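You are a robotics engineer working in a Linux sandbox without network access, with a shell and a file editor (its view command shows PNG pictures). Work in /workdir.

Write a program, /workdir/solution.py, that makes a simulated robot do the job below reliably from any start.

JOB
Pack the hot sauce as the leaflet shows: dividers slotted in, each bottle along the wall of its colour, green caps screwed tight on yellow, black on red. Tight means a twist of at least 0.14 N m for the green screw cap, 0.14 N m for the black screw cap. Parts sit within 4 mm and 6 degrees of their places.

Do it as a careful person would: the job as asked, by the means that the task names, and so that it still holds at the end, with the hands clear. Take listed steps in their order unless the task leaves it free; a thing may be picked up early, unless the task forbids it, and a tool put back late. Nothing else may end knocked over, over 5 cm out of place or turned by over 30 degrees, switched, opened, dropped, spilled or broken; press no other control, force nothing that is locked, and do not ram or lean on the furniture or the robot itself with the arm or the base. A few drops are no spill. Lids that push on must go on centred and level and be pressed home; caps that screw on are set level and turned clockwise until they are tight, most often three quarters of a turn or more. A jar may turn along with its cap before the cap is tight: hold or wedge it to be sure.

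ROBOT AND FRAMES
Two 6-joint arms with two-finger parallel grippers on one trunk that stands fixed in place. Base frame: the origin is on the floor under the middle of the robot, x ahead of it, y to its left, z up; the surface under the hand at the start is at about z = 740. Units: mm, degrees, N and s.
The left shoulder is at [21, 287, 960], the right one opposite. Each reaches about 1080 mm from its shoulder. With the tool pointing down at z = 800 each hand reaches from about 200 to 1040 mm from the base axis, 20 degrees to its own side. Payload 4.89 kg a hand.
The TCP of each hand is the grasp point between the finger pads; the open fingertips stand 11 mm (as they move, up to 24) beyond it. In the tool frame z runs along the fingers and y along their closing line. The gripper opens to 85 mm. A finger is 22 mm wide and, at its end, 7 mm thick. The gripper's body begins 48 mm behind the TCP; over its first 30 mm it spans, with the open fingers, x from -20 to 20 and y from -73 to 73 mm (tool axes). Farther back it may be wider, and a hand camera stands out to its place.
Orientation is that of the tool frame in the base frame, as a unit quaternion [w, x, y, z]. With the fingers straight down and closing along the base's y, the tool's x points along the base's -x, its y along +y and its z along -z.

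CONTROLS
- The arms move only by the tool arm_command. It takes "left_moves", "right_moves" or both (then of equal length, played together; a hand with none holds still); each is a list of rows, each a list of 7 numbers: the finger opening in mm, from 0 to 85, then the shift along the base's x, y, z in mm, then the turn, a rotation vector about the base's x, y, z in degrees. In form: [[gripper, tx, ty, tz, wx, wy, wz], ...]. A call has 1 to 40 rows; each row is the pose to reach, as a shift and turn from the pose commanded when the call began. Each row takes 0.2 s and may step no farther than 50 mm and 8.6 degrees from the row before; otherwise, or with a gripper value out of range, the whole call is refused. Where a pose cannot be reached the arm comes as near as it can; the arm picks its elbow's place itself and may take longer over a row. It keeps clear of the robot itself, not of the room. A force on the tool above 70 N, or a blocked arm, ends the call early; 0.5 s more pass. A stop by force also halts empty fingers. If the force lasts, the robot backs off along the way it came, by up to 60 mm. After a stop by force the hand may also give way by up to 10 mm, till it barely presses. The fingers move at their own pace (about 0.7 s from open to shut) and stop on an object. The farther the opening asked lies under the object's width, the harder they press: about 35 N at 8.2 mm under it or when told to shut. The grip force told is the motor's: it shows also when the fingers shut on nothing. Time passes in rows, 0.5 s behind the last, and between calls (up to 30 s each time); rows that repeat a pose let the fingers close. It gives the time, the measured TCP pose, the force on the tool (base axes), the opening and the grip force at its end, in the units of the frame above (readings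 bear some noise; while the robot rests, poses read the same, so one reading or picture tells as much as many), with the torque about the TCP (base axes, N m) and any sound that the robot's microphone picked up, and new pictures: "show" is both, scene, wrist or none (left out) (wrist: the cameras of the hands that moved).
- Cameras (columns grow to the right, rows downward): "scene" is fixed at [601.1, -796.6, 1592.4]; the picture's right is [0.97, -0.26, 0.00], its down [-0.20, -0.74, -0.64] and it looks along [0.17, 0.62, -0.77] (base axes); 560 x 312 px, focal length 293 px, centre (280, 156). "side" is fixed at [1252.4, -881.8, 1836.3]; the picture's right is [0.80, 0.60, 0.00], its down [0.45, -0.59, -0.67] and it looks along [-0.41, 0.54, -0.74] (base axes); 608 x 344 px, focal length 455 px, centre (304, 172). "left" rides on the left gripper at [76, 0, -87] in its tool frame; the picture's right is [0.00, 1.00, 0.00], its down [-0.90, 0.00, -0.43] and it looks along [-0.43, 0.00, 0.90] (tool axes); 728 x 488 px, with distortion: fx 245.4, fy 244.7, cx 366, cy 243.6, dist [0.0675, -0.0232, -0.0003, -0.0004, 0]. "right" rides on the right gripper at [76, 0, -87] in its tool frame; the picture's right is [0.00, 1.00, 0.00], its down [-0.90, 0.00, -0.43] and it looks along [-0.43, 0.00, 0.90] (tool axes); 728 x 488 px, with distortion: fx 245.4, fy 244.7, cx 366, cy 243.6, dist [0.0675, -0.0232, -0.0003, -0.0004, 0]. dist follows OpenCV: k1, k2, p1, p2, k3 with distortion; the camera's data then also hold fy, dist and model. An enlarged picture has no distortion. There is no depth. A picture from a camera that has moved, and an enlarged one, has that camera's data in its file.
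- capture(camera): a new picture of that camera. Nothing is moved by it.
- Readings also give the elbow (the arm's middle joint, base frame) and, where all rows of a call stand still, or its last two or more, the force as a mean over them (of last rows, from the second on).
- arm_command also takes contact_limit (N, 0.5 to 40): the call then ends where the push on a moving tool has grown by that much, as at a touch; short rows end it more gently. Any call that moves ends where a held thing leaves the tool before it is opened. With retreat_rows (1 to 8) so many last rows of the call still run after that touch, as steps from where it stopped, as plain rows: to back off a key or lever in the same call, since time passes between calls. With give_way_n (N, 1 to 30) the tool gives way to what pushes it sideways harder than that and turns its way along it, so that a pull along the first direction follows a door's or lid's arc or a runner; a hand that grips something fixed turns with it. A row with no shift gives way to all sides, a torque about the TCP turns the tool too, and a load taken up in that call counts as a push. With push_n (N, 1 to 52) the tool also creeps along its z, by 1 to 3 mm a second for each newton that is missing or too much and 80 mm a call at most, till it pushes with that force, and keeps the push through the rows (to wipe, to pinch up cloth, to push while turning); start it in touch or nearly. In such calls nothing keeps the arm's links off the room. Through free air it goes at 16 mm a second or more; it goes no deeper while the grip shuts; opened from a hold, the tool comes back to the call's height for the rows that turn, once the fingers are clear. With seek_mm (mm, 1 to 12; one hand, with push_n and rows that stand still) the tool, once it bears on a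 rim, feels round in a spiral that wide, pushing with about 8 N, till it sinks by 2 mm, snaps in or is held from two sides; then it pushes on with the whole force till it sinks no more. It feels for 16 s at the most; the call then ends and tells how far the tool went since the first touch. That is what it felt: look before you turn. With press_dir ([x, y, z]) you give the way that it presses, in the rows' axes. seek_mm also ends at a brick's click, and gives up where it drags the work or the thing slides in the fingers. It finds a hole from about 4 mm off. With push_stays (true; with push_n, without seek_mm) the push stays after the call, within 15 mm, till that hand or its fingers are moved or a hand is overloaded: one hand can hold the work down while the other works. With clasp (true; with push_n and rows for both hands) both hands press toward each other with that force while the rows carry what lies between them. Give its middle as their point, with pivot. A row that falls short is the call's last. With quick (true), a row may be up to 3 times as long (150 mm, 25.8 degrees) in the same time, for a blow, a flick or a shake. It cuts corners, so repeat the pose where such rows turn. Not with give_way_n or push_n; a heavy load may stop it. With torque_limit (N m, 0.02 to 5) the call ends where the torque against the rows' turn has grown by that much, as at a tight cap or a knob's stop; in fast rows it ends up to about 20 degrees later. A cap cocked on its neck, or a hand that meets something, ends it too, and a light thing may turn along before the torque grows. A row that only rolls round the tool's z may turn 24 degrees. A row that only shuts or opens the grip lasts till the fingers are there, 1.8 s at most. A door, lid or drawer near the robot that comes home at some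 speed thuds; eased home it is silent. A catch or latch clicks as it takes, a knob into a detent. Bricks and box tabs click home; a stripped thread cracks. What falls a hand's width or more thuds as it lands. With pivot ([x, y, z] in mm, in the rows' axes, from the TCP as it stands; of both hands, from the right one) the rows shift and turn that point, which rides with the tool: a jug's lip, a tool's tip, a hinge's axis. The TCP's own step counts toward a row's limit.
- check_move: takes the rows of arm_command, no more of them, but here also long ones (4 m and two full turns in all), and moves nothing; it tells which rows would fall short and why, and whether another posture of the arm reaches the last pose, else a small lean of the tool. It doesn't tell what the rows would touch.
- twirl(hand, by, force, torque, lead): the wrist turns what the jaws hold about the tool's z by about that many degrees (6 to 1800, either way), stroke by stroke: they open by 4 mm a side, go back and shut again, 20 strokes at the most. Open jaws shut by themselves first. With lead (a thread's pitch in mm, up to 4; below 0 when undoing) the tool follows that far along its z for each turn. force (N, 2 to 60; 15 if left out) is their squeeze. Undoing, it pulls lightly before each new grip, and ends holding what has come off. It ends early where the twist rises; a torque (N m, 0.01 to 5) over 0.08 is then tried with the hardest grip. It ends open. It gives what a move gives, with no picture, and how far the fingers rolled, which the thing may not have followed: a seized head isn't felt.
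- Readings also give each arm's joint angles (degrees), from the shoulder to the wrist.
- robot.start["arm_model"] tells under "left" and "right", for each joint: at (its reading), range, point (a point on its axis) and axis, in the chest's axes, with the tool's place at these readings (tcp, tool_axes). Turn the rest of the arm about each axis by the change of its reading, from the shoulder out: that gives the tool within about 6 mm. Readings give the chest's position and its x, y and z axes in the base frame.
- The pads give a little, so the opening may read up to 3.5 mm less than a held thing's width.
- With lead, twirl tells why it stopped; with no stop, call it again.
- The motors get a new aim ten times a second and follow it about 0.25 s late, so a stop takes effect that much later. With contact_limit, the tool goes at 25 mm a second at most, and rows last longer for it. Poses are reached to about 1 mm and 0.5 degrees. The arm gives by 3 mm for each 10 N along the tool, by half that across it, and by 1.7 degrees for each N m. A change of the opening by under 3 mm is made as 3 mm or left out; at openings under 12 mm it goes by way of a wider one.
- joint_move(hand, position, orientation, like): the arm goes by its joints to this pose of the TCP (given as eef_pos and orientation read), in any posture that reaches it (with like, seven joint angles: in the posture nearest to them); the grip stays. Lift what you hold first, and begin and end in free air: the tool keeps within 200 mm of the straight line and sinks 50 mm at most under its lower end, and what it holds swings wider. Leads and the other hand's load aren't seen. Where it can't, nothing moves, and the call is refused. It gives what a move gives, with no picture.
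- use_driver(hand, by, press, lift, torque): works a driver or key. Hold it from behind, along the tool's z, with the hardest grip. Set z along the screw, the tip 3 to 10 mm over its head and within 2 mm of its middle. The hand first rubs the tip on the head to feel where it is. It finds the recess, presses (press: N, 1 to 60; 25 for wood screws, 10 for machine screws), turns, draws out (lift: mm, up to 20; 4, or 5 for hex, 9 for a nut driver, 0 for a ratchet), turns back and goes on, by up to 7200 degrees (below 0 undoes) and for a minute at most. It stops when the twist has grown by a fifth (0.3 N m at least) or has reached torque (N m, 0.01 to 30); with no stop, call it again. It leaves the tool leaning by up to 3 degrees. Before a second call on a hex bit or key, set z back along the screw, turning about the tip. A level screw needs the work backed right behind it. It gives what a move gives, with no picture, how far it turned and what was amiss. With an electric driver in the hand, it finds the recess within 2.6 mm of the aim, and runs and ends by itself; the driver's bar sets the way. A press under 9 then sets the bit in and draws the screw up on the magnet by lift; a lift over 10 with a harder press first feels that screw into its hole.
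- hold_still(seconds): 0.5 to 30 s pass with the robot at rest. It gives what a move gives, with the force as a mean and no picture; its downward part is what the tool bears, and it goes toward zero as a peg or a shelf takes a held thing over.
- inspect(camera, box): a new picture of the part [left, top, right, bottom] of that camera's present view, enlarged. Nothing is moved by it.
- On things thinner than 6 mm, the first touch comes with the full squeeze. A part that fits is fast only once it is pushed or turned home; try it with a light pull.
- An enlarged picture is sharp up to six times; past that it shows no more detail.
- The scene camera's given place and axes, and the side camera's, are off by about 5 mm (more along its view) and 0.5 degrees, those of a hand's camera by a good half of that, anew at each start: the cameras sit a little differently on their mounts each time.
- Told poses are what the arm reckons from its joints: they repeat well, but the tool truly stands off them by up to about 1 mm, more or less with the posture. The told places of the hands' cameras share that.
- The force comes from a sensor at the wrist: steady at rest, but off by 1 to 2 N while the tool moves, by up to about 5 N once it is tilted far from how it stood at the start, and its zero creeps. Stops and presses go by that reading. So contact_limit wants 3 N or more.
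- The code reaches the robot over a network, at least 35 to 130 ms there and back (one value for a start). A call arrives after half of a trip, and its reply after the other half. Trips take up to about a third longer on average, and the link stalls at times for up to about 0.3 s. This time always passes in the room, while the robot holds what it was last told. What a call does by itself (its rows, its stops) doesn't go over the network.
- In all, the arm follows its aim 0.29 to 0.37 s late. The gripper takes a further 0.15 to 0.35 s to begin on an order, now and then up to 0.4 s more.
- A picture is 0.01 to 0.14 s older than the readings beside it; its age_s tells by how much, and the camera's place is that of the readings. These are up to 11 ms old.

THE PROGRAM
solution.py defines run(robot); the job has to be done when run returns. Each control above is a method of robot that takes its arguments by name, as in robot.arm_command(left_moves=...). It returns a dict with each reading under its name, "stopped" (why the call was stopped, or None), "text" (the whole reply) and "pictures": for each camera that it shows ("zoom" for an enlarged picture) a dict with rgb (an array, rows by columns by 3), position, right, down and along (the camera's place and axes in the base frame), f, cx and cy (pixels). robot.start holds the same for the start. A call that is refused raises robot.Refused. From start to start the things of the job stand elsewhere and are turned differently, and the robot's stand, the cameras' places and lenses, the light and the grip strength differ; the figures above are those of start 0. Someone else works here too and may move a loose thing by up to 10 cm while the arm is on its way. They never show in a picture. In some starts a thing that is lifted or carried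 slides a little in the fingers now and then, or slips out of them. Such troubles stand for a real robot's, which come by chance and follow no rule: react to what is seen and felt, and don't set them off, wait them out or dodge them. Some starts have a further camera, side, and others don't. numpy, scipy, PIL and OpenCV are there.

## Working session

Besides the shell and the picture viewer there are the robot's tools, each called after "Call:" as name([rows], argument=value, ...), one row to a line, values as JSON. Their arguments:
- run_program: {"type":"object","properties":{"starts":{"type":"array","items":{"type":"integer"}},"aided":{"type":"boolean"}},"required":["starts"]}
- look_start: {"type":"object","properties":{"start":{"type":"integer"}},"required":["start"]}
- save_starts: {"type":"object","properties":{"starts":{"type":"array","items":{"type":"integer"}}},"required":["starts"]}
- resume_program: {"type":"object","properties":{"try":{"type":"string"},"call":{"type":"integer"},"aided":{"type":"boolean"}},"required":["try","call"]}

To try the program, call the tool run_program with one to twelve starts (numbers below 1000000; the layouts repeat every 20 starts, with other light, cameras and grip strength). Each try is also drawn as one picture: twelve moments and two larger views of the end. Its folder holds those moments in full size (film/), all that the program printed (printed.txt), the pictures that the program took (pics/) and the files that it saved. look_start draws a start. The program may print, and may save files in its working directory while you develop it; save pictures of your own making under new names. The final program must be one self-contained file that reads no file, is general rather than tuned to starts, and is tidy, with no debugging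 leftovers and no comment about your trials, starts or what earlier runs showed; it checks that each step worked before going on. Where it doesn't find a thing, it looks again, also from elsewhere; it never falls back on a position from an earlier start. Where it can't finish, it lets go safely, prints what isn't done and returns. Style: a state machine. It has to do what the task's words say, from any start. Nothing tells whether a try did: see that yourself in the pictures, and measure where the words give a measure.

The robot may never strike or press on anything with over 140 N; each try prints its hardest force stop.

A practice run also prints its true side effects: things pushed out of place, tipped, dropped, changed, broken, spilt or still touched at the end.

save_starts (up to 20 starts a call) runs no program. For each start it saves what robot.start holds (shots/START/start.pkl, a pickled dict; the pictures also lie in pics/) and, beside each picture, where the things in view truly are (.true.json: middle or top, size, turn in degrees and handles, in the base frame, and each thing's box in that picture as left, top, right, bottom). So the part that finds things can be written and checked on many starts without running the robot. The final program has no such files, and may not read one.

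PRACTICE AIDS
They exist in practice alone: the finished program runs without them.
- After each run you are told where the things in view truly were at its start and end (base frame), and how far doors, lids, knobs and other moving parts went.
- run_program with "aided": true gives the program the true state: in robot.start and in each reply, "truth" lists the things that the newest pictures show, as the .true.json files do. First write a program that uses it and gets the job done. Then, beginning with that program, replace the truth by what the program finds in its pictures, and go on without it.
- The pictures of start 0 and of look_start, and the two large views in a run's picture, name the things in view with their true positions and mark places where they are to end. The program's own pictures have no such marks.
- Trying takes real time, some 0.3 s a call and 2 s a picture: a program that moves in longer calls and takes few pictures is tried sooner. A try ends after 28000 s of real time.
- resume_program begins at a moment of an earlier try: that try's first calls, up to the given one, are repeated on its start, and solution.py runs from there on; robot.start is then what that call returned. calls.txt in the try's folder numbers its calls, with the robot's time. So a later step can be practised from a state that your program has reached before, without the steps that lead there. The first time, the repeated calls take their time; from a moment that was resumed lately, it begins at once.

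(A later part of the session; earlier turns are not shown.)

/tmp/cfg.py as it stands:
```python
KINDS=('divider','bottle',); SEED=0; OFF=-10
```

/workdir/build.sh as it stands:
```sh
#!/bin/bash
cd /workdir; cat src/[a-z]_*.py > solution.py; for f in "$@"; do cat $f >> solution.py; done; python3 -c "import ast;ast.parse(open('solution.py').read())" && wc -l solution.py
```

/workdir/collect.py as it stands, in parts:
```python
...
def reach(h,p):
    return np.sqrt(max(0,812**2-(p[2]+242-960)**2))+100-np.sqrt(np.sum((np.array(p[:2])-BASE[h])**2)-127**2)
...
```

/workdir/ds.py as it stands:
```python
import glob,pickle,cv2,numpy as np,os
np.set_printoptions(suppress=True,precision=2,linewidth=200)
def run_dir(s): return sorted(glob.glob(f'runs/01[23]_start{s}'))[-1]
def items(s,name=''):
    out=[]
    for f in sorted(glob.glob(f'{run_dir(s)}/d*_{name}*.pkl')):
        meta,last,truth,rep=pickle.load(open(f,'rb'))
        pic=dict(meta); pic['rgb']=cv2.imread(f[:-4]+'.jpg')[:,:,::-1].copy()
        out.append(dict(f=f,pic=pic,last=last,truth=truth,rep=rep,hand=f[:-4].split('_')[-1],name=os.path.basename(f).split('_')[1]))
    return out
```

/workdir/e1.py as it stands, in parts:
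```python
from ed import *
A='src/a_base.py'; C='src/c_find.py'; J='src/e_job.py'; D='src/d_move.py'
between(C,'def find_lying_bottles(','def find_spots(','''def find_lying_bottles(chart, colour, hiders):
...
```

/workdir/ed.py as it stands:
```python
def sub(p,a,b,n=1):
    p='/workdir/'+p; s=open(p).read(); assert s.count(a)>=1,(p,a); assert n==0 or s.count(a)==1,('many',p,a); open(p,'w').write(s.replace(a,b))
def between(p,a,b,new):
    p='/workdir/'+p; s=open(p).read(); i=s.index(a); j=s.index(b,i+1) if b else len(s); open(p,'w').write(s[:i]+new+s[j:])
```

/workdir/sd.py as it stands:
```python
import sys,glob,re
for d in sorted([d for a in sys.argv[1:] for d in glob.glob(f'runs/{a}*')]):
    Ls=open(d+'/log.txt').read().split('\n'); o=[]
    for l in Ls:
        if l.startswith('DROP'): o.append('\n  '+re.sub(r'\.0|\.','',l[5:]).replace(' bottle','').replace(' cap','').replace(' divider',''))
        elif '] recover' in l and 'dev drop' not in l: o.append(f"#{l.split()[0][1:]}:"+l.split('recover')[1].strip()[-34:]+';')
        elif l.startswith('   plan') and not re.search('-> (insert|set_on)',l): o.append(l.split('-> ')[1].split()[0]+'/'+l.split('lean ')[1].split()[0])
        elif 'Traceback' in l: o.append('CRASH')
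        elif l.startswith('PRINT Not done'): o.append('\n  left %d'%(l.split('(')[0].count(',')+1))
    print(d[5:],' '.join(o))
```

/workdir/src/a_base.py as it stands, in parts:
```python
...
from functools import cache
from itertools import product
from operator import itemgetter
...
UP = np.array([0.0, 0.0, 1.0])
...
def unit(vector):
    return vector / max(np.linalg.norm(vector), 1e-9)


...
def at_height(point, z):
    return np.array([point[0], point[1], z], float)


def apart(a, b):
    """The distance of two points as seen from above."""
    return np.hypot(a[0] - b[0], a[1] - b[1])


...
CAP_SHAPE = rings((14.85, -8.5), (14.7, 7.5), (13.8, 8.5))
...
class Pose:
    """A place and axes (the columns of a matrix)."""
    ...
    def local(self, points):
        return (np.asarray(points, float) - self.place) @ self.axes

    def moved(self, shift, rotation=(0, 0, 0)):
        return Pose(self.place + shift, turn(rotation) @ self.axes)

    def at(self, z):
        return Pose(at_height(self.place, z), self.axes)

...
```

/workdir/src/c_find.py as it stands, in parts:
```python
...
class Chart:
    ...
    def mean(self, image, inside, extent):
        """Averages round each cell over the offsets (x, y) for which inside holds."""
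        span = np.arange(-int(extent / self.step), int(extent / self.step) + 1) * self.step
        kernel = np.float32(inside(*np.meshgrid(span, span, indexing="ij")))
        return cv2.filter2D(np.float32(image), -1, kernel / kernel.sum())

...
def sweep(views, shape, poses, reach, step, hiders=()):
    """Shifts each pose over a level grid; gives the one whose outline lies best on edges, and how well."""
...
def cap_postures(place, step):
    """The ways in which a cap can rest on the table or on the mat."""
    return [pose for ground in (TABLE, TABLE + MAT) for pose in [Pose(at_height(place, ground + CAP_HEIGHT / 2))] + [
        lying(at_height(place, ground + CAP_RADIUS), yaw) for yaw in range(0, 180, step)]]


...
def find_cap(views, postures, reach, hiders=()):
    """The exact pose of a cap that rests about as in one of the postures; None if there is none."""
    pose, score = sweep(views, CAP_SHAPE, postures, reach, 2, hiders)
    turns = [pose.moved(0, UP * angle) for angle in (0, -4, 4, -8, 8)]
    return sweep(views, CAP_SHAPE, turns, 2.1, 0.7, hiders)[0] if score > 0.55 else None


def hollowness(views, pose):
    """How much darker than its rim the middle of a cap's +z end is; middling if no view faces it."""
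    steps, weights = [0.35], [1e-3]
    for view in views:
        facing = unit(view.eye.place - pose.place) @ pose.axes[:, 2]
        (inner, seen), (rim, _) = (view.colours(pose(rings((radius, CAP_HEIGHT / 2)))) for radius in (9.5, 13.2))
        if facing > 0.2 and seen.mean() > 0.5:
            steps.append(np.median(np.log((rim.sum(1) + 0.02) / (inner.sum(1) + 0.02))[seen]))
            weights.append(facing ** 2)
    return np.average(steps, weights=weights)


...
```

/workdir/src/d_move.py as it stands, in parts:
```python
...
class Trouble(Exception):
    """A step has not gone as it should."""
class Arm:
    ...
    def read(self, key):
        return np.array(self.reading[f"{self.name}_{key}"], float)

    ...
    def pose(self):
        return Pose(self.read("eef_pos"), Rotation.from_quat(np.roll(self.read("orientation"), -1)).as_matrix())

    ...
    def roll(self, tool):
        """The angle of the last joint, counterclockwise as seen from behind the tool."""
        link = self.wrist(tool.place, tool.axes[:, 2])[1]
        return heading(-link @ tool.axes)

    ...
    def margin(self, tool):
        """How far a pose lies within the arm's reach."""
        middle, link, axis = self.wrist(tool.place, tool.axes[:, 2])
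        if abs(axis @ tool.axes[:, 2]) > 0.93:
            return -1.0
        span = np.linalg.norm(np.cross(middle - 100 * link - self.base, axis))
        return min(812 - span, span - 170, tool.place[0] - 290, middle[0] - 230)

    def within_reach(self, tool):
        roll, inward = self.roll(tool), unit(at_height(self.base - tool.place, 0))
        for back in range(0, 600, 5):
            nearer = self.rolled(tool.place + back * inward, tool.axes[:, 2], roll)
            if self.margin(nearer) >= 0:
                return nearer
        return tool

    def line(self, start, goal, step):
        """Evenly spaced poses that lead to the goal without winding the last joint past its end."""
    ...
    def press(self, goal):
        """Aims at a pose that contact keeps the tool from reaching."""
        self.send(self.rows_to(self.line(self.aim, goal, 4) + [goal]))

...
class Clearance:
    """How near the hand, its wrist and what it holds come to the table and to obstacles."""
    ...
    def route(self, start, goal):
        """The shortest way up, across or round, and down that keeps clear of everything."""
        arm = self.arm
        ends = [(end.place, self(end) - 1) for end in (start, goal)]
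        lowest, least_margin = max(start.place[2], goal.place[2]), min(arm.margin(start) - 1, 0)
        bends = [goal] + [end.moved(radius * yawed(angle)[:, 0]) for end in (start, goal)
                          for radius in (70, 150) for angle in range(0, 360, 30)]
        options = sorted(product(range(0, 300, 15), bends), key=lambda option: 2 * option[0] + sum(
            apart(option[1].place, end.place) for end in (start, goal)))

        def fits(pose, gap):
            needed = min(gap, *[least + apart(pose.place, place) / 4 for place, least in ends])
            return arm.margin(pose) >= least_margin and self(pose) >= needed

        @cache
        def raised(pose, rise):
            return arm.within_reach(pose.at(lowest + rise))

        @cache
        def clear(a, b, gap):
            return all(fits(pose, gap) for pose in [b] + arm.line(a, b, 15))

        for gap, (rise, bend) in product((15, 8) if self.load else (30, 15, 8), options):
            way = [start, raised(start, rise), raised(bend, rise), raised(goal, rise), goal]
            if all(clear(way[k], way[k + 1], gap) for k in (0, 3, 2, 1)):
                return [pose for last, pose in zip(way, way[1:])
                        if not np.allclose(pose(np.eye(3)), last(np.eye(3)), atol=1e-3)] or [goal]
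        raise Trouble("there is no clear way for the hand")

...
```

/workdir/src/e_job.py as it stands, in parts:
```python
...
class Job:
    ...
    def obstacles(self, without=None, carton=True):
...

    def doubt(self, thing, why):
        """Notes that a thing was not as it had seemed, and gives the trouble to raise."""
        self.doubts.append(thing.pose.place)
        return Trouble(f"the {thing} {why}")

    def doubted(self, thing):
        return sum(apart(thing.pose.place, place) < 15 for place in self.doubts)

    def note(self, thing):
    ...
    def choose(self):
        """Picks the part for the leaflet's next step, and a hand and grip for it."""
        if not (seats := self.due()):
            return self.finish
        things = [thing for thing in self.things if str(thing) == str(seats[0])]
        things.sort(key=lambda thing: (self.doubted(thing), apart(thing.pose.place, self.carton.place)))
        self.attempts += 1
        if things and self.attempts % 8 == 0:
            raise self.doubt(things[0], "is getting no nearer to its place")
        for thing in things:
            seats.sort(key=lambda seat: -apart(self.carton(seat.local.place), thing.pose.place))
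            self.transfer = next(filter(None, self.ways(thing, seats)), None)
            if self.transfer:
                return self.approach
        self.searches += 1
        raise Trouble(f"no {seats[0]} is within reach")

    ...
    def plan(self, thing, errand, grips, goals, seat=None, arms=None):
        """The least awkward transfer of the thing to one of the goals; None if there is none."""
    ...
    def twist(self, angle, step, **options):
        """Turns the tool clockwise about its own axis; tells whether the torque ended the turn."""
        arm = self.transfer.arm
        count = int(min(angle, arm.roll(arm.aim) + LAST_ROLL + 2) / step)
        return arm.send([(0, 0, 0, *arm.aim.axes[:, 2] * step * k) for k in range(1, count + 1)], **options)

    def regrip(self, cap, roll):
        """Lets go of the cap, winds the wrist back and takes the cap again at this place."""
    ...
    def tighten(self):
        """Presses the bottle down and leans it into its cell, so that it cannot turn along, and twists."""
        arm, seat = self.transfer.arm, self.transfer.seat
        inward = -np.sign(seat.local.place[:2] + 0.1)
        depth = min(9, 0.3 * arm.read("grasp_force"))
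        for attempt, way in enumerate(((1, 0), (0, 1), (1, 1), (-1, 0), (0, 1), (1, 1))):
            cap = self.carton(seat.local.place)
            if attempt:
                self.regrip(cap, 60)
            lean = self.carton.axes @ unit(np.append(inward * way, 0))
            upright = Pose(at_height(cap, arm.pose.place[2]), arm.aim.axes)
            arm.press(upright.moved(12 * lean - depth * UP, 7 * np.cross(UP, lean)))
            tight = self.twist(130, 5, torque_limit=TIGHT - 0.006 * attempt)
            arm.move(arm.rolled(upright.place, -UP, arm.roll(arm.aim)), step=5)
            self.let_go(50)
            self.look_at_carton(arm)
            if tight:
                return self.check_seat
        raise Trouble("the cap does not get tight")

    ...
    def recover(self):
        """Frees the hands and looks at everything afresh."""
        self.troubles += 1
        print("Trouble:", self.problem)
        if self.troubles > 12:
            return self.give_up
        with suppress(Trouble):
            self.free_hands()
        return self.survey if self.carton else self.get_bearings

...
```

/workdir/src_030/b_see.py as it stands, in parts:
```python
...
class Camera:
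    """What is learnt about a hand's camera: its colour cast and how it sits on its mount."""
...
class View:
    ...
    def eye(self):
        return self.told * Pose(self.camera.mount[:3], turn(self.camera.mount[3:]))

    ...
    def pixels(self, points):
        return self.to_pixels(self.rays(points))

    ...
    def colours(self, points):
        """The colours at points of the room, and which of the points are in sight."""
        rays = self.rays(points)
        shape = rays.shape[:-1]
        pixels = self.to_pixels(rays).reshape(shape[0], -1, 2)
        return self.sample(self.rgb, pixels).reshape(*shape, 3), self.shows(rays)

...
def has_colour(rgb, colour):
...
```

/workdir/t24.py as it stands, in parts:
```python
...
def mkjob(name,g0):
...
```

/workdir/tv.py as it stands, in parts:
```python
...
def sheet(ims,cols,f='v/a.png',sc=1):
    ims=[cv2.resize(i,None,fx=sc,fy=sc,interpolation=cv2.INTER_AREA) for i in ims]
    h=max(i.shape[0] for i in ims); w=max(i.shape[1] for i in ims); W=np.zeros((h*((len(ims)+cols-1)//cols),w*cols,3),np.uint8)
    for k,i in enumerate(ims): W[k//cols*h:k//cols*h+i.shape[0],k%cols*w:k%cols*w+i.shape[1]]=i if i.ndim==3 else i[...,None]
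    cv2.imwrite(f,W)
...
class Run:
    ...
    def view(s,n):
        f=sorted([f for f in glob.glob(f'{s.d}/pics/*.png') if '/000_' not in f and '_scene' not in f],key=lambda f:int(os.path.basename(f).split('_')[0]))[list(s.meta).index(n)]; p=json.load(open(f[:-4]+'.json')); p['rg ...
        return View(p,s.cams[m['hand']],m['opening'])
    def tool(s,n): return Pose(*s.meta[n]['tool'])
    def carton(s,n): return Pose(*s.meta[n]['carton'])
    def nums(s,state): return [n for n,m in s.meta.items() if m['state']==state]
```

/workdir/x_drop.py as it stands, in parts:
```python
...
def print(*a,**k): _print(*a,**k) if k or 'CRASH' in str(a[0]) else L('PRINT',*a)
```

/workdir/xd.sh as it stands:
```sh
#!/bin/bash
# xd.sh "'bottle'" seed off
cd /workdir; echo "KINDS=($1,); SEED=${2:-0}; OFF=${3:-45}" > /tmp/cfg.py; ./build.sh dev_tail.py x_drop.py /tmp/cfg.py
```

```bash
cd /workdir && cat > t46.py <<'E'
from t24 import *
j=mkjob('038_start44',325); j.choose(); t=j.transfer; arm=t.arm; R=Run('038_start44')
start=R.tool([n for n in R.nums('survey') if n>325][3]); goal=t.hover
C=Clearance(arm,j.obstacles(),45); print(start.place,goal.place,goal.axes[:,2],arm.roll(goal),C(start),C(goal),arm.margin(goal))
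for z in range(780,1200,35):
    p=arm.within_reach(goal.at(z)); print(z,p.place[:2],'gap %.0f margin %.0f'%(C(p),arm.margin(p)),end=' | ')
try: print([p.place for p in C.route(start,goal)])
except Trouble as e: print(e)
E
python3 t46.py
```

```text
[ 780.6  330.1 1129. ] [823.08  66.36 797.03] [-0.25 -0.07 -0.97] -152.2070611407185 386.0551671352389 9.797841673892613 23.882152503775842
780 [823.08  66.36] gap 0 margin 26 | 815 [823.08  66.36] gap 10 margin 22 | 850 [823.08  66.36] gap 21 margin 16 | 885 [823.08  66.36] gap 33 margin 9 | 920 [823.08  66.36] gap 35 margin 0 | 955 [809.47  72.67] gap 50 margin 4 | 990 [800.39  76.87] gap 80 margin 2 | 1025 [786.78  83.18] gap 111 margin 3 | 1060 [773.17  89.49] gap 144 margin 2 | 1095 [755.03  97.9 ] gap 178 margin 4 | 1130 [736.88 106.31] gap 213 margin 4 | 1165 [718.74 114.72] gap 416 margin 1 | there is no clear way for the hand
```

```bash
cd /workdir && cat >> t46.py <<'E'
top=arm.within_reach(goal.at(1129))
print([ (round(C(p)),round(arm.margin(p))) for p in arm.line(top,goal,15)])
print([ (round(arm.margin(p))) for p in arm.line(start,top,15)],arm.margin(start))
E
python3 t46.py | tail -2
```

```text
[(198, 8), (185, 11), (171, 15), (157, 18), (143, 21), (129, 23), (116, 25), (102, 27), (88, 29), (75, 31), (62, 32), (50, 33), (37, 34), (25, 34), (13, 34), (10, 34), (12, 34), (14, 33), (13, 32), (14, 31), (7, 30), (3, 28), (6, 26), (10, 24)]
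[125, 120, 114, 109, 104, 98, 93, 87, 81, 76, 70, 64, 58, 52, 46, 40, 34, 28, 22, 16, 10, 4] 129.69215242459074
```

```bash
cd /workdir && cat > e2.py <<'E'
from ed import *
f='src/d_move.py'
between(f,'''        @cache
        def raised(pose, rise):''','''        raise Trouble("there is no clear way''','''        @cache
        def ascent(pose, rise):
            """Straight up as far as the arm reaches, then drawn in toward it."""
            top = pose.at(lowest + rise)
            steep = [pose, *takewhile(lambda step: arm.margin(step) >= 0, arm.line(pose, top, 15))]
            return [pose, steep[-1], arm.within_reach(top)]

        @cache
        def clear(a, b, gap):
            return all(fits(pose, gap) for pose in [b] + arm.line(a, b, 15))

        for gap, (rise, bend) in product((15, 8) if self.load else (30, 15, 8), options):
            way = ascent(start, rise) + ascent(bend, rise)[-1:] + ascent(goal, rise)[::-1]
            if all(clear(way[k], way[k + 1], gap) for k in (0, 1, 5, 4, 3, 2)):
                return [pose for last, pose in zip(way, way[1:])
                        if not np.allclose(pose(np.eye(3)), last(np.eye(3)), atol=1e-3)] or [goal]
''')
sub('src/a_base.py','from itertools import product','from itertools import product, takewhile')
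f='src/e_job.py'
between(f,'    def doubt(self, thing, why):','    def doubted(self','')
sub(f,'''    def doubted(self, thing):
''','''    def doubted(self, thing):
        """How often there has been trouble with a thing at this place."""
''')
import re
s=open('/workdir/'+f).read()
s=re.sub(r'self\.doubt\((thing|things\[0\]), "(.*?)"\)',lambda m:'Trouble(f"the {%s} %s")'%(m[1],m[2]),s)
open('/workdir/'+f,'w').write(s)
sub(f,'''        if self.troubles > 12:
            return self.give_up
''','''        if self.troubles > 12:
            return self.give_up
        if self.transfer:
            self.doubts.append(self.transfer.thing.pose.place)
''')
between(f,'''        for attempt, way in enumerate(((1, 0), (0, 1)''','''            tight = self.twist(130''','''        leans = [self.carton.axes @ unit(np.append(inward * way, 0))
                 for way in ((1, 0), (0, 1), (1, 1), (-1, 0), (0, 1), (1, 1), (0, -1), (-1, -1))]
        leans = [(12 * lean - depth * UP, 7 * np.cross(UP, lean)) for lean in leans]
        for attempt, lean in enumerate([lean for lean in leans if arm.margin(arm.aim.moved(*lean)) > 0][:6]):
            cap = self.carton(seat.local.place)
            if attempt:
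                self.regrip(cap, 60)
            upright = Pose(at_height(cap, arm.pose.place[2]), arm.aim.axes)
            arm.press(upright.moved(*lean))
''')
E
python3 e2.py && python3 t46.py | sed -n 2p | tail -c 300; grep -n "self.doubt(" src/e_job.py
```

```text
5 [786.78  83.18] gap 111 margin 3 | 1060 [773.17  89.49] gap 144 margin 2 | 1095 [755.03  97.9 ] gap 178 margin 4 | 1130 [736.88 106.31] gap 213 margin 4 | 1165 [718.74 114.72] gap 416 margin 1 | [array([ 736.88,  106.31, 1129.  ]), array([823.08,  66.36, 912.5 ]), array([823.08,  66.36, 797.03])]
```

```bash
cd /workdir && ./xd.sh "'cap'" 0 45
```

```text
1862 solution.py
```

Call:
run_program(starts=[1,6,9,14], aided=true)

```text
start 1: the program ran to its end; ended at 1548 s after 813 calls; force stops 0; side effects: none; picture: runs/039_start1/film.png
truly, at the start (base frame, mm): sauce carton middle [680.0, -54.0, 777.0], turned -98.0 degrees; long divider middle [757.0, 300.0, 776.0], turned -90.0 degrees; short divider middle [715.0, 300.0, 776.0], turned -90.0 degrees; short divider middle [673.0, 300.0, 776.0], turned -90.0 degrees; yellow sauce bottle middle [761.0, -420.0, 810.0], turned -45.0 degrees; yellow sauce bottle middle [451.0, -190.0, 810.0], turned -172.0 degrees; yellow sauce bottle middle [789.0, -203.0, 810.0], turned 4.0 degrees; red sauce bottle middle [893.0, -288.0, 810.0], turned -126.0 degrees; red sauce bottle middle [534.0, -230.0, 810.0], turned 50.0 degrees; red sauce bottle middle [789.0, -308.0, 810.0], turned 128.0 degrees; green screw cap middle [454.0, 51.0, 748.0], turned -88.0 degrees; green screw cap middle [681.0, -507.0, 748.0], turned 58.0 degrees; green screw cap middle [513.0, 153.0, 748.0], turned 160.0 degrees; black screw cap middle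 [604.0, 271.0, 748.0], turned -107.0 degrees; black screw cap middle [699.0, -221.0, 748.0], turned -90.0 degrees; black screw cap middle [548.0, 267.0, 748.0], turned -96.0 degrees
truly, at the end (base frame, mm): sauce carton middle [682.0, -51.0, 777.0], turned -98.0 degrees; long divider middle [683.0, -51.0, 779.0], turned 82.0 degrees; short divider middle [686.0, -25.0, 779.0], turned 172.0 degrees; short divider middle [678.0, -76.0, 779.0], turned 171.0 degrees; yellow sauce bottle middle [648.0, -95.0, 817.0], turned -22.0 degrees; yellow sauce bottle middle [656.0, -45.0, 817.0], turned 164.0 degrees; yellow sauce bottle middle [666.0, 2.0, 817.0], turned 12.0 degrees; red sauce bottle middle [700.0, -103.0, 817.0], turned -143.0 degrees; red sauce bottle middle [715.0, -5.0, 817.0], turned 57.0 degrees; red sauce bottle middle [706.0, -53.0, 817.0], turned 123.0 degrees; green screw cap middle [648.0, -95.0, 882.0], turned -113.0 degrees; green screw cap middle [666.0, 2.0, 882.0], turned 71.0 degrees; green screw cap middle [656.0, -45.0, 882.0], turned 108.0 degrees; black screw cap middle [706.0, -53.0, 882.0], turned 167.0 degrees; black screw cap middle [715.0, -5.0, 882.0], turned -147.0 degrees; black screw cap middle [700.0, -103.0, 882.0], turned -159.0 degrees

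start 6: the program ran to its end; ended at 1103 s after 599 calls; force stops 0; side effects: none; picture: runs/039_start6/film.png
truly, at the start (base frame, mm): sauce carton middle [594.0, 19.0, 777.0], turned 106.0 degrees; long divider middle [707.0, 250.0, 776.0], turned -90.0 degrees; short divider middle [665.0, 250.0, 776.0], turned -90.0 degrees; short divider middle [623.0, 250.0, 776.0], turned -90.0 degrees; yellow sauce bottle middle [436.0, -175.0, 810.0], turned -45.0 degrees; yellow sauce bottle middle [525.0, -406.0, 810.0], turned 22.0 degrees; yellow sauce bottle middle [737.0, -7.0, 810.0], turned -106.0 degrees; red sauce bottle middle [746.0, -432.0, 810.0], turned -36.0 degrees; red sauce bottle middle [729.0, -241.0, 810.0], turned 32.0 degrees; red sauce bottle middle [535.0, -249.0, 810.0], turned 85.0 degrees; green screw cap middle [403.0, 262.0, 748.0], turned 74.0 degrees; green screw cap middle [443.0, -340.0, 748.0], turned -49.0 degrees; green screw cap middle [554.0, 236.0, 748.0], turned -141.0 degrees; black screw cap middle [417.0, -5.0, 748.0], turned -127.0 degrees; black screw cap middle [397.0, -60.0, 748.0], turned -96.0 degrees; black screw cap middle [466.0, 343.0, 748.0], turned -4.0 degrees
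truly, at the end (base frame, mm): sauce carton middle [597.0, 17.0, 777.0], turned 105.0 degrees; long divider middle [597.0, 16.0, 779.0], turned -75.0 degrees; short divider middle [590.0, 41.0, 779.0], turned 15.0 degrees; short divider middle [604.0, -8.0, 779.0], turned 15.0 degrees; yellow sauce bottle middle [622.0, 23.0, 817.0], turned -29.0 degrees; yellow sauce bottle middle [636.0, -25.0, 817.0], turned 67.0 degrees; yellow sauce bottle middle [608.0, 73.0, 817.0], turned -91.0 degrees; red sauce bottle middle [586.0, -39.0, 817.0], turned 10.0 degrees; red sauce bottle middle [574.0, 9.0, 817.0], turned 53.0 degrees; red sauce bottle middle [559.0, 58.0, 817.0], turned 95.0 degrees; green screw cap middle [403.0, 262.0, 748.0], turned 74.0 degrees; green screw cap middle [443.0, -340.0, 748.0], turned -49.0 degrees; green screw cap middle [554.0, 236.0, 748.0], turned -141.0 degrees; black screw cap middle [574.0, 9.0, 882.0], turned 141.0 degrees; black screw cap middle [559.0, 58.0, 882.0], turned -125.0 degrees; black screw cap middle [450.0, 392.0, 755.0], turned -90.0 degrees

start 9: the program ran to its end; ended at 842 s after 474 calls; force stops 0; side effects: sauce cap4 on the floor; picture: runs/039_start9/film.png
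truly, at the start (base frame, mm): sauce carton middle [584.0, -37.0, 777.0], turned -91.0 degrees; long divider middle [707.0, 300.0, 776.0], turned -90.0 degrees; short divider middle [665.0, 300.0, 776.0], turned -90.0 degrees; short divider middle [623.0, 300.0, 776.0], turned -90.0 degrees; yellow sauce bottle middle [551.0, -294.0, 810.0], turned 19.0 degrees; yellow sauce bottle middle [640.0, -310.0, 810.0], turned 26.0 degrees; yellow sauce bottle middle [746.0, -195.0, 810.0], turned -67.0 degrees; red sauce bottle middle [720.0, -2.0, 810.0], turned 77.0 degrees; red sauce bottle middle [591.0, -204.0, 810.0], turned 14.0 degrees; red sauce bottle middle [664.0, -392.0, 810.0], turned 176.0 degrees; green screw cap middle [558.0, 323.0, 748.0], turned -31.0 degrees; green screw cap middle [659.0, -525.0, 748.0], turned -168.0 degrees; green screw cap middle [404.0, 45.0, 748.0], turned 55.0 degrees; black screw cap middle [533.0, 405.0, 748.0], turned -54.0 degrees; black screw cap middle [433.0, -234.0, 748.0], turned 131.0 degrees; black screw cap middle [434.0, -46.0, 748.0], turned -3.0 degrees
truly, at the end (base frame, mm): sauce carton middle [586.0, -35.0, 777.0], turned -91.0 degrees; long divider middle [586.0, -35.0, 779.0], turned 89.0 degrees; short divider middle [587.0, -9.0, 779.0], turned 179.0 degrees; short divider middle [586.0, -60.0, 779.0], turned 179.0 degrees; yellow sauce bottle middle [560.0, -34.0, 817.0], turned 48.0 degrees; yellow sauce bottle middle [559.0, -86.0, 817.0], turned 40.0 degrees; yellow sauce bottle middle [561.0, 17.0, 817.0], turned -38.0 degrees; red sauce bottle middle [609.0, -84.0, 817.0], turned 44.0 degrees; red sauce bottle middle [613.0, 15.0, 817.0], turned 28.0 degrees; red sauce bottle middle [611.0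, -34.0, 817.0], turned -161.0 degrees; green screw cap middle [558.0, 323.0, 748.0], turned -31.0 degrees; green screw cap middle [659.0, -525.0, 748.0], turned -168.0 degrees; green screw cap middle [404.0, 45.0, 748.0], turned 55.0 degrees; black screw cap middle [611.0, -34.0, 882.0], turned -130.0 degrees; black screw cap middle [509.0, -326.0, 8.0], turned 40.0 degrees; black screw cap middle [609.0, -84.0, 882.0], turned -29.0 degrees

start 14: the program ran to its end; ended at 1248 s after 663 calls; force stops 0; side effects: none; picture: runs/039_start14/film.png
truly, at the start (base frame, mm): sauce carton middle [697.0, 62.0, 777.0], turned 110.0 degrees; long divider middle [757.0, 350.0, 776.0], turned -90.0 degrees; short divider middle [715.0, 350.0, 776.0], turned -90.0 degrees; short divider middle [673.0, 350.0, 776.0], turned -90.0 degrees; yellow sauce bottle middle [774.0, -309.0, 810.0], turned -12.0 degrees; yellow sauce bottle middle [603.0, -247.0, 810.0], turned 34.0 degrees; yellow sauce bottle middle [565.0, -162.0, 810.0], turned -34.0 degrees; red sauce bottle middle [534.0, -453.0, 810.0], turned -178.0 degrees; red sauce bottle middle [647.0, -345.0, 810.0], turned -55.0 degrees; red sauce bottle middle [870.0, -391.0, 810.0], turned 20.0 degrees; green screw cap middle [451.0, -2.0, 748.0], turned 142.0 degrees; green screw cap middle [633.0, -476.0, 748.0], turned -21.0 degrees; green screw cap middle [567.0, 257.0, 748.0], turned -1.0 degrees; black screw cap middle [476.0, 459.0, 748.0], turned -147.0 degrees; black screw cap middle [726.0, -127.0, 748.0], turned 72.0 degrees; black screw cap middle [573.0, 342.0, 748.0], turned -155.0 degrees
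truly, at the end (base frame, mm): sauce carton middle [697.0, 61.0, 777.0], turned 109.0 degrees; long divider middle [697.0, 60.0, 779.0], turned 109.0 degrees; short divider middle [704.0, 36.0, 779.0], turned -161.0 degrees; short divider middle [688.0, 84.0, 779.0], turned -161.0 degrees; yellow sauce bottle middle [738.0, 21.0, 817.0], turned -16.0 degrees; yellow sauce bottle middle [721.0, 67.0, 817.0], turned 28.0 degrees; yellow sauce bottle middle [704.0, 116.0, 817.0], turned -40.0 degrees; red sauce bottle middle [688.0, 5.0, 817.0], turned -160.0 degrees; red sauce bottle middle [657.0, 99.0, 817.0], turned -40.0 degrees; red sauce bottle middle [672.0, 51.0, 817.0], turned 52.0 degrees; green screw cap middle [738.0, 21.0, 882.0], turned 116.0 degrees; green screw cap middle [704.0, 116.0, 882.0], turned -149.0 degrees; green screw cap middle [721.0, 67.0, 882.0], turned 47.0 degrees; black screw cap middle [688.0, 5.0, 882.0], turned 136.0 degrees; black screw cap middle [657.0, 99.0, 882.0], turned -53.0 degrees; black screw cap middle [672.0, 51.0, 882.0], turned -14.0 degrees
```

```bash
cd /workdir && python3 sd.py 039 | cut -c1-260
```

```text
039_start1 
  black at [ 699 -220  928] -> [([647, -226, 748], 180)] set_down/30 set_down/40 
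  black at [604 271 928] -> [([622, 298, 755], 90)] set_down/0 set_down/33 set_down/33 
  black at [586 300 950] -> [([551, 357, 748], 180)] set_down/30 #422: is getting no nearer to its place; set_down/30 set_down/30 #458:e reached for something in the way; set_down/40 
  green at [483  27 950] -> [([468, 9, 748], 0)] 
  green at [513 153 950] -> [] set_down/45 set_down/40 set_down/40 
  green at [541 164 950] -> [([518, 205, 755], 90)] set_down/40 #758: is getting no nearer to its place;
039_start14 
  black at [ 724 -127  906] -> [([778, -158, 755], 90)] set_down/30 
  black at [611 221 950] -> [([682, 483, 748], 180)] set_down/30 set_down/40 
  black at [639 251 950] -> [([607, 278, 748], 0)] 
  green at [600 210 950] -> [] set_down/30 set_down/40 
  green at [531 355 950] -> [([600, 421, 748], 0)] 
  green at [ 631 -476  906] -> [] set_down/45 set_down/33
039_start6 #206:the black cap is not where it was; 
  black at [454 -90 950] -> [([415, -91, 748], 180)] set_down/45 set_down/40 
  black at [508 -91 950] -> [] set_down/30 set_down/40 
  black at [466 342 928] -> [] set_down/30 set_down/40 #452:the right arm was held up; #484:the black cap is not where it was; set_down/40 #531:the right arm was held up; #565: is getting no nearer to its place; 
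  left 4
039_start9 
  black at [480 -30 950] -> [([379, 13, 748], 0)] 
  black at [ 446 -214  950] -> [([509, -326, 8], 180)] #338:no black cap is within reach; #372:no black cap is within reach; #405:no black cap is within reach; #438:no black cap is within reach; 
  left 4
```

```bash
cd /workdir && awk '/DROP black cap at \[466/{f=1} f' runs/039_start6/log.txt | grep "plan \|recover\|examined\|feel\|held\|measure\|heard" | cut -c1-150 | sed -n 2,34p
```

```text
   plan black cap [512.5 344.  748.5] left lean 0 roll -7 -> set_on [-51.   25.5 105. ]
   measure black cap 0.96 (array([1.8, 0. , 0. ]), '')
   plan black cap [514.3 344.  748.5] left lean 30 roll -9 -> set_down (array([450. , 390. , 754.9]), 90)
   measure black cap 0.96 (array([-1.1, -0.3,  0. ]), '')
   feel False at [502.1 343.2 768.2] above goal -0.2
   held 29.7 41 [-0.2  0.9  1.6]
   feel True at [469.9 389.  766.9] above goal 8.9
   plan black cap [450.  390.  754.9] right lean 40 roll -59 -> set_down (array([450. , 390. , 748.5]), 0)
[452 t861 p112 cpu72] recover the right arm was held up
PRINT Trouble: the right arm was held up
   plan black cap [ 739.  -754.   748.5] right lean 0 roll 6 -> set_on [-51.   25.5 105. ]
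   measure black cap 0.1 None
[484 t917 p125 cpu80] recover the black cap is not where it was
   plan black cap [450.5 390.  748.5] left lean 0 roll -1 -> set_on [-51.   25.5 105. ]
   measure black cap 0.52 None
   examined [451.2 392.  755. ] 90 err [1.2 0.  0. ] yaw -90.0 ttilt 90
   plan black cap [451.2 392.  755. ] right lean 40 roll -59 -> set_down (array([450. , 390. , 748.5]), 0)
[531 t1000 p146 cpu91] recover the right arm was held up
PRINT Trouble: the right arm was held up
[565 t1052 p162 cpu99] recover the black cap is getting no nearer to its place
```

```bash
cd /workdir && awk '/DROP black cap at \[586/{f=1} f' runs/039_start1/log.txt | grep "plan \|recover\|examined\|feel\|measure\|heard" | cut -c1-150 | sed -n 2,28p
```

```text
   plan black cap [550.  356.5 748.5] left lean 0 roll 7 -> set_on [  0.   25.5 105. ]
   measure black cap 1.0 (array([2. , 0.6, 0. ]), 'err [1.  0.1 0.5] yaw 46.0 ttilt 180')
   plan black cap [552.  357.1 748.5] left lean 30 roll 8 -> set_down (array([490. , 270. , 754.9]), 90)
   measure black cap 0.95 (array([-1.2, -0.3,  0. ]), 'err [-0.2 -0.1  0.5] yaw 46.0 ttilt 180')
   feel False at [539.7 354.4 768.2] above goal -0.2
   feel True at [509.6 270.6 766.5] above goal 8.2
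[422 t780 p104 cpu66] recover the black cap is getting no nearer to its place
   plan black cap [1083.   511.   748.5] left lean 30 roll -13 -> set_down (array([790. , 130. , 748.5]), 0)
   measure black cap 0.36 None
   examined [1094.3  515.   748.5] 0 err [604.3 247.   -6.5] yaw 86.0 ttilt 90
   plan black cap [1094.3  515.   748.5] left lean 30 roll -2 -> set_down (array([790. , 130. , 748.5]), 0)
   measure black cap 0.27 None
   feel True at [1083.   512.6  773. ] above goal 4.6
[458 t862 p118 cpu90] recover the black cap cannot be reached for something in the way
   plan black cap [490.  267.5 748.5] left lean 0 roll 2 -> set_on [  0.   25.5 105. ]
   measure black cap 0.53 None
   examined [491.3 268.8 755. ] 90 err [1.3 0.8 0. ] yaw -90.0 ttilt 90
   plan black cap [491.3 268.8 755. ] left lean 40 roll 3 -> set_down (array([490. , 270. , 748.5]), 0)
   measure black cap 0.53 (array([-2.,  0.,  0.]), 'err [-0.7  0.8  0. ] yaw -90.0 ttilt 90')
   feel False at [475.9 269.2 771.2] above goal 0.1
   feel True at [506.6 270.3 763.9] above goal 9.9
   plan black cap [490.  270.  748.5] right lean 0 roll -4 -> set_on [  0.   25.5 105. ]
   measure black cap 0.99 (array([0.2, 0.3, 0. ]), 'err [-0.8  0.3  0.5] yaw -52.0 ttilt 0')
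   feel False at [490.9 270.4 766.7] above goal 0.2
   feel True at [706.1 -56.8 904.2] above goal 7.5
   feel False at [705.6 -56.6 900.3] above goal 0.3
   plan green cap [453.   50.  748.5] right lean 0 roll -7 -> set_on [ 51.  -25.5 105. ]
```

```bash
cd /workdir && cat > t45.py <<'E'
from tv import *
R=Run('039_start1'); ns=[n for n in R.nums('examine') if 440<n<458]; print(ns)
ims=[np.ascontiguousarray(R.view(n).raw[:,:,::-1]) for n in ns[:2]]
v=R.view([n for n in R.nums('survey') if n>422][3]); im=np.ascontiguousarray(v.raw[:,:,::-1]).copy(); cv2.circle(im,tuple(int(x) for x in v.pixels(np.array([1090,513,748.]))),14,(255,0,0),1); ims.append(im)
sheet(ims,3,sc=0.6)
E
python3 t45.py
```

```text
[]
```

View /workdir/v/a.png

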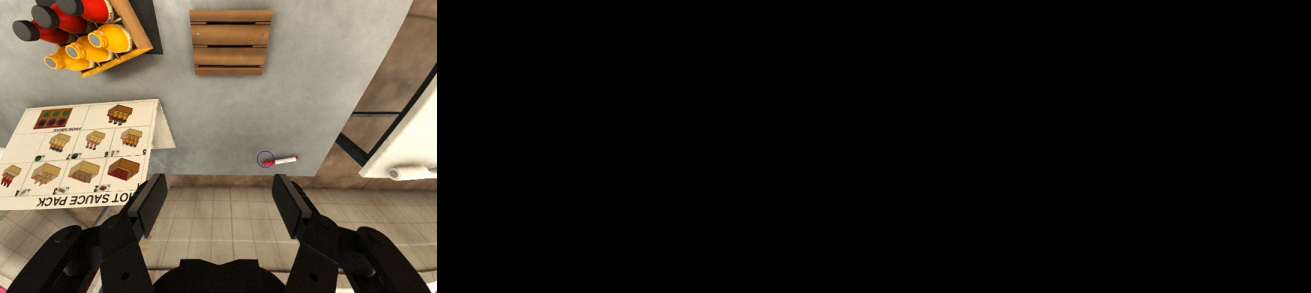

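```bash
cd /workdir && cat > t47.py <<'E'
from tv import *
import re
from multiprocessing import Pool
def load(d):
    R=Run.__new__(Run); R.d='/workdir/'+d; R.meta,c=pickle.load(open(R.d+'/meta.pkl','rb')); R.cams={h:Camera() for h in c}
    for h in c: R.cams[h].mount,R.cams[h].tint=c[h]
    return R
def cases():
    for d in sorted(glob.glob('runs/02[5-9]_*')+glob.glob('runs/03[1-9]_*')+glob.glob('runs/04*')):
        try: Ls=open(d+'/log.txt').read().split('\n')
        except: continue
        st='';pics=[]
        for l in Ls:
            if l.startswith('   plan'): plan=l.split()[1:3]; place=np.array([float(x) for x in re.search(r'\[(.*?)\]',l)[1].split()])
            if l.startswith('['):
                if st=='examine' and plan[1]=='cap' and len(pics)==4: yield d,plan[0],place,pics
                st=l.split('] ')[1].split()[0]; pics=[]
            if l.startswith('   pic'): pics.append(int(l.split()[1]))
def work(c):
    d,col,place,pics=c; R=load(d); V=[R.view(n) for n in pics]
    pose,score=sweep(V,CAP_SHAPE,cap_postures(place,15),18,2)
    p2,s2=sweep(V,CAP_SHAPE,[pose.moved(0,UP*a) for a in(0,-4,4,-8,8)],2.1,0.7)
    pts=p2(CAP_SHAPE*0.6); sh=[];lv=[]
    for v in V:
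        rgb,seen=v.colours(pts); sh+=list(has_colour(rgb,'green' if col=='green' else 'grey')[seen]); lv+=list(rgb.max(-1)[seen])
    T=[t for n in pics for t in R.meta[n]['truth'] if 'cap' in t['name'] and apart(t['centre'],p2.place)<8]
    return d[5:],col,bool(T),round(score,2),round(s2,2),round(np.mean(sh),2),round(np.percentile(lv,80),2),p2.place.round()
if __name__=='__main__':
    C=list(cases()); r=Pool(6).map(work,C); pickle.dump(r,open('/tmp/r47.pkl','wb'))
    for col in('black','green'):
        a=np.array([x[3:7] for x in r if x[2] and x[1]==col]); print(col,len(a),'true min',a.min(0),'med',np.median(a,0),'max',a.max(0))
    for x in r:
        if not x[2]: print(*x)
E
python3 t47.py
```

```text
black 5 true min [0.67 0.6  0.91 0.35] med [0.81 0.71 1.   0.44] max [0.85 0.78 1.   0.57]
green 3 true min [0.79 0.65 0.93 0.99] med [0.8  0.66 0.95 1.17] max [0.82 0.71 0.95 1.43]
025_start13 green False 0.15 0.09 0.0 1.1 [494. -73. 758.]
026_start33 green False 0.1 0.06 0.0 1.1 [534. -76. 758.]
038_start41 black False 0.22 0.12 1.0 1.17 [622. 263. 758.]
038_start44 green False 0.1 0.07 0.0 1.15 [814. 142. 758.]
039_start1 black False 0.57 0.36 1.0 1.23 [1094.  515.  748.]
039_start6 black False 0.16 0.12 1.0 1.09 [398. -25. 755.]
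039_start6 black False 0.36 0.26 0.52 0.65 [ 757. -763.  748.]
```

```bash
cd /workdir && cat > t48.py <<'E'
from t47 import *
def work(c):
    d,pics=c; R=load(d); V=[R.view(n) for n in pics]; place=np.mean([R.tool(n).place for n in pics],0)
    T=[t for n in pics for t in R.meta[n]['truth'] if 'cap' in t['name']]; t=min(T,key=lambda t:apart(t['centre'],place))
    pose,score=sweep(V,CAP_SHAPE,cap_postures(np.array(t['centre'])+(3,-4,0),15),10,2)
    p2,s2=sweep(V,CAP_SHAPE,[pose.moved(0,UP*a) for a in(0,-4,4,-8,8)],2.1,0.7)
    return t['name'][:5],t['centre'][2],t['tilt'],round(score,2),round(s2,2),round(apart(p2.place,t['centre']),1)
if __name__=='__main__':
    C=[]
    for d in sorted(glob.glob('runs/024_*')):
        ns=load(d).nums('around'); C+=[(d,ns[k:k+4]) for k in range(0,len(ns)-3,4)]
    r=Pool(6).map(work,C); print(len(r)); print(sorted(r,key=lambda x:x[4])[:10])
E
python3 t48.py
```

```text
15
[('black', 751.0, 0, np.float64(0.66), np.float64(0.54), np.float64(0.7)), ('black', 758.0, 90, np.float64(0.62), np.float64(0.56), np.float64(1.2)), ('green', 755.0, 90, np.float64(0.78), np.float64(0.62), np.float64(0.8)), ('black', 751.0, 0, np.float64(0.68), np.float64(0.63), np.float64(1.2)), ('green', 755.0, 89, np.float64(0.78), np.float64(0.66), np.float64(0.3)), ('black', 748.0, 0, np.float64(0.81), np.float64(0.7), np.float64(1.0)), ('green', 755.0, 90, np.float64(0.84), np.float64(0.71), np.float64(0.3)), ('green', 755.0, 90, np.float64(0.82), np.float64(0.73), np.float64(1.7)), ('green', 755.0, 90, np.float64(0.84), np.float64(0.73), np.float64(0.3)), ('black', 755.0, 90, np.float64(0.82), np.float64(0.74), np.float64(1.0))]
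```

```bash
cd /workdir && cat > e2.py <<'E'
from ed import *
f='src/c_find.py'
between(f,'''    pose, score = sweep(views, CAP_SHAPE, postures, reach, 2, hiders)
    turns''','''

def hollowness''','''    pose, _ = sweep(views, CAP_SHAPE, postures, reach, 2, hiders)
    turns = [pose.moved(0, UP * angle) for angle in (0, -4, 4, -8, 8)]
    pose, score = sweep(views, CAP_SHAPE, turns, 2.1, 0.7, hiders)
    return pose if score > 0.45 else None
''')
f='src/d_move.py'
sub(f,'''        """How far a pose lies within the arm's reach."""''','''        """How far a pose lies within the arm's reach, and clear of the trunk and the other arm."""''')
sub(f,'''        return min(812 - span, span - 170, tool.place[0] - 290, middle[0] - 230)''','''        return min(812 - span, span - 170, tool.place[0] - 290, middle[0] - 230, self.side * middle[1] + 300)''')
f='src/e_job.py'
sub(f,'self.attempts % 8 == 0','self.attempts % 12 == 0')
E
python3 e2.py; ./xd.sh "'cap'" 0 -10
```

```text
1863 solution.py
```

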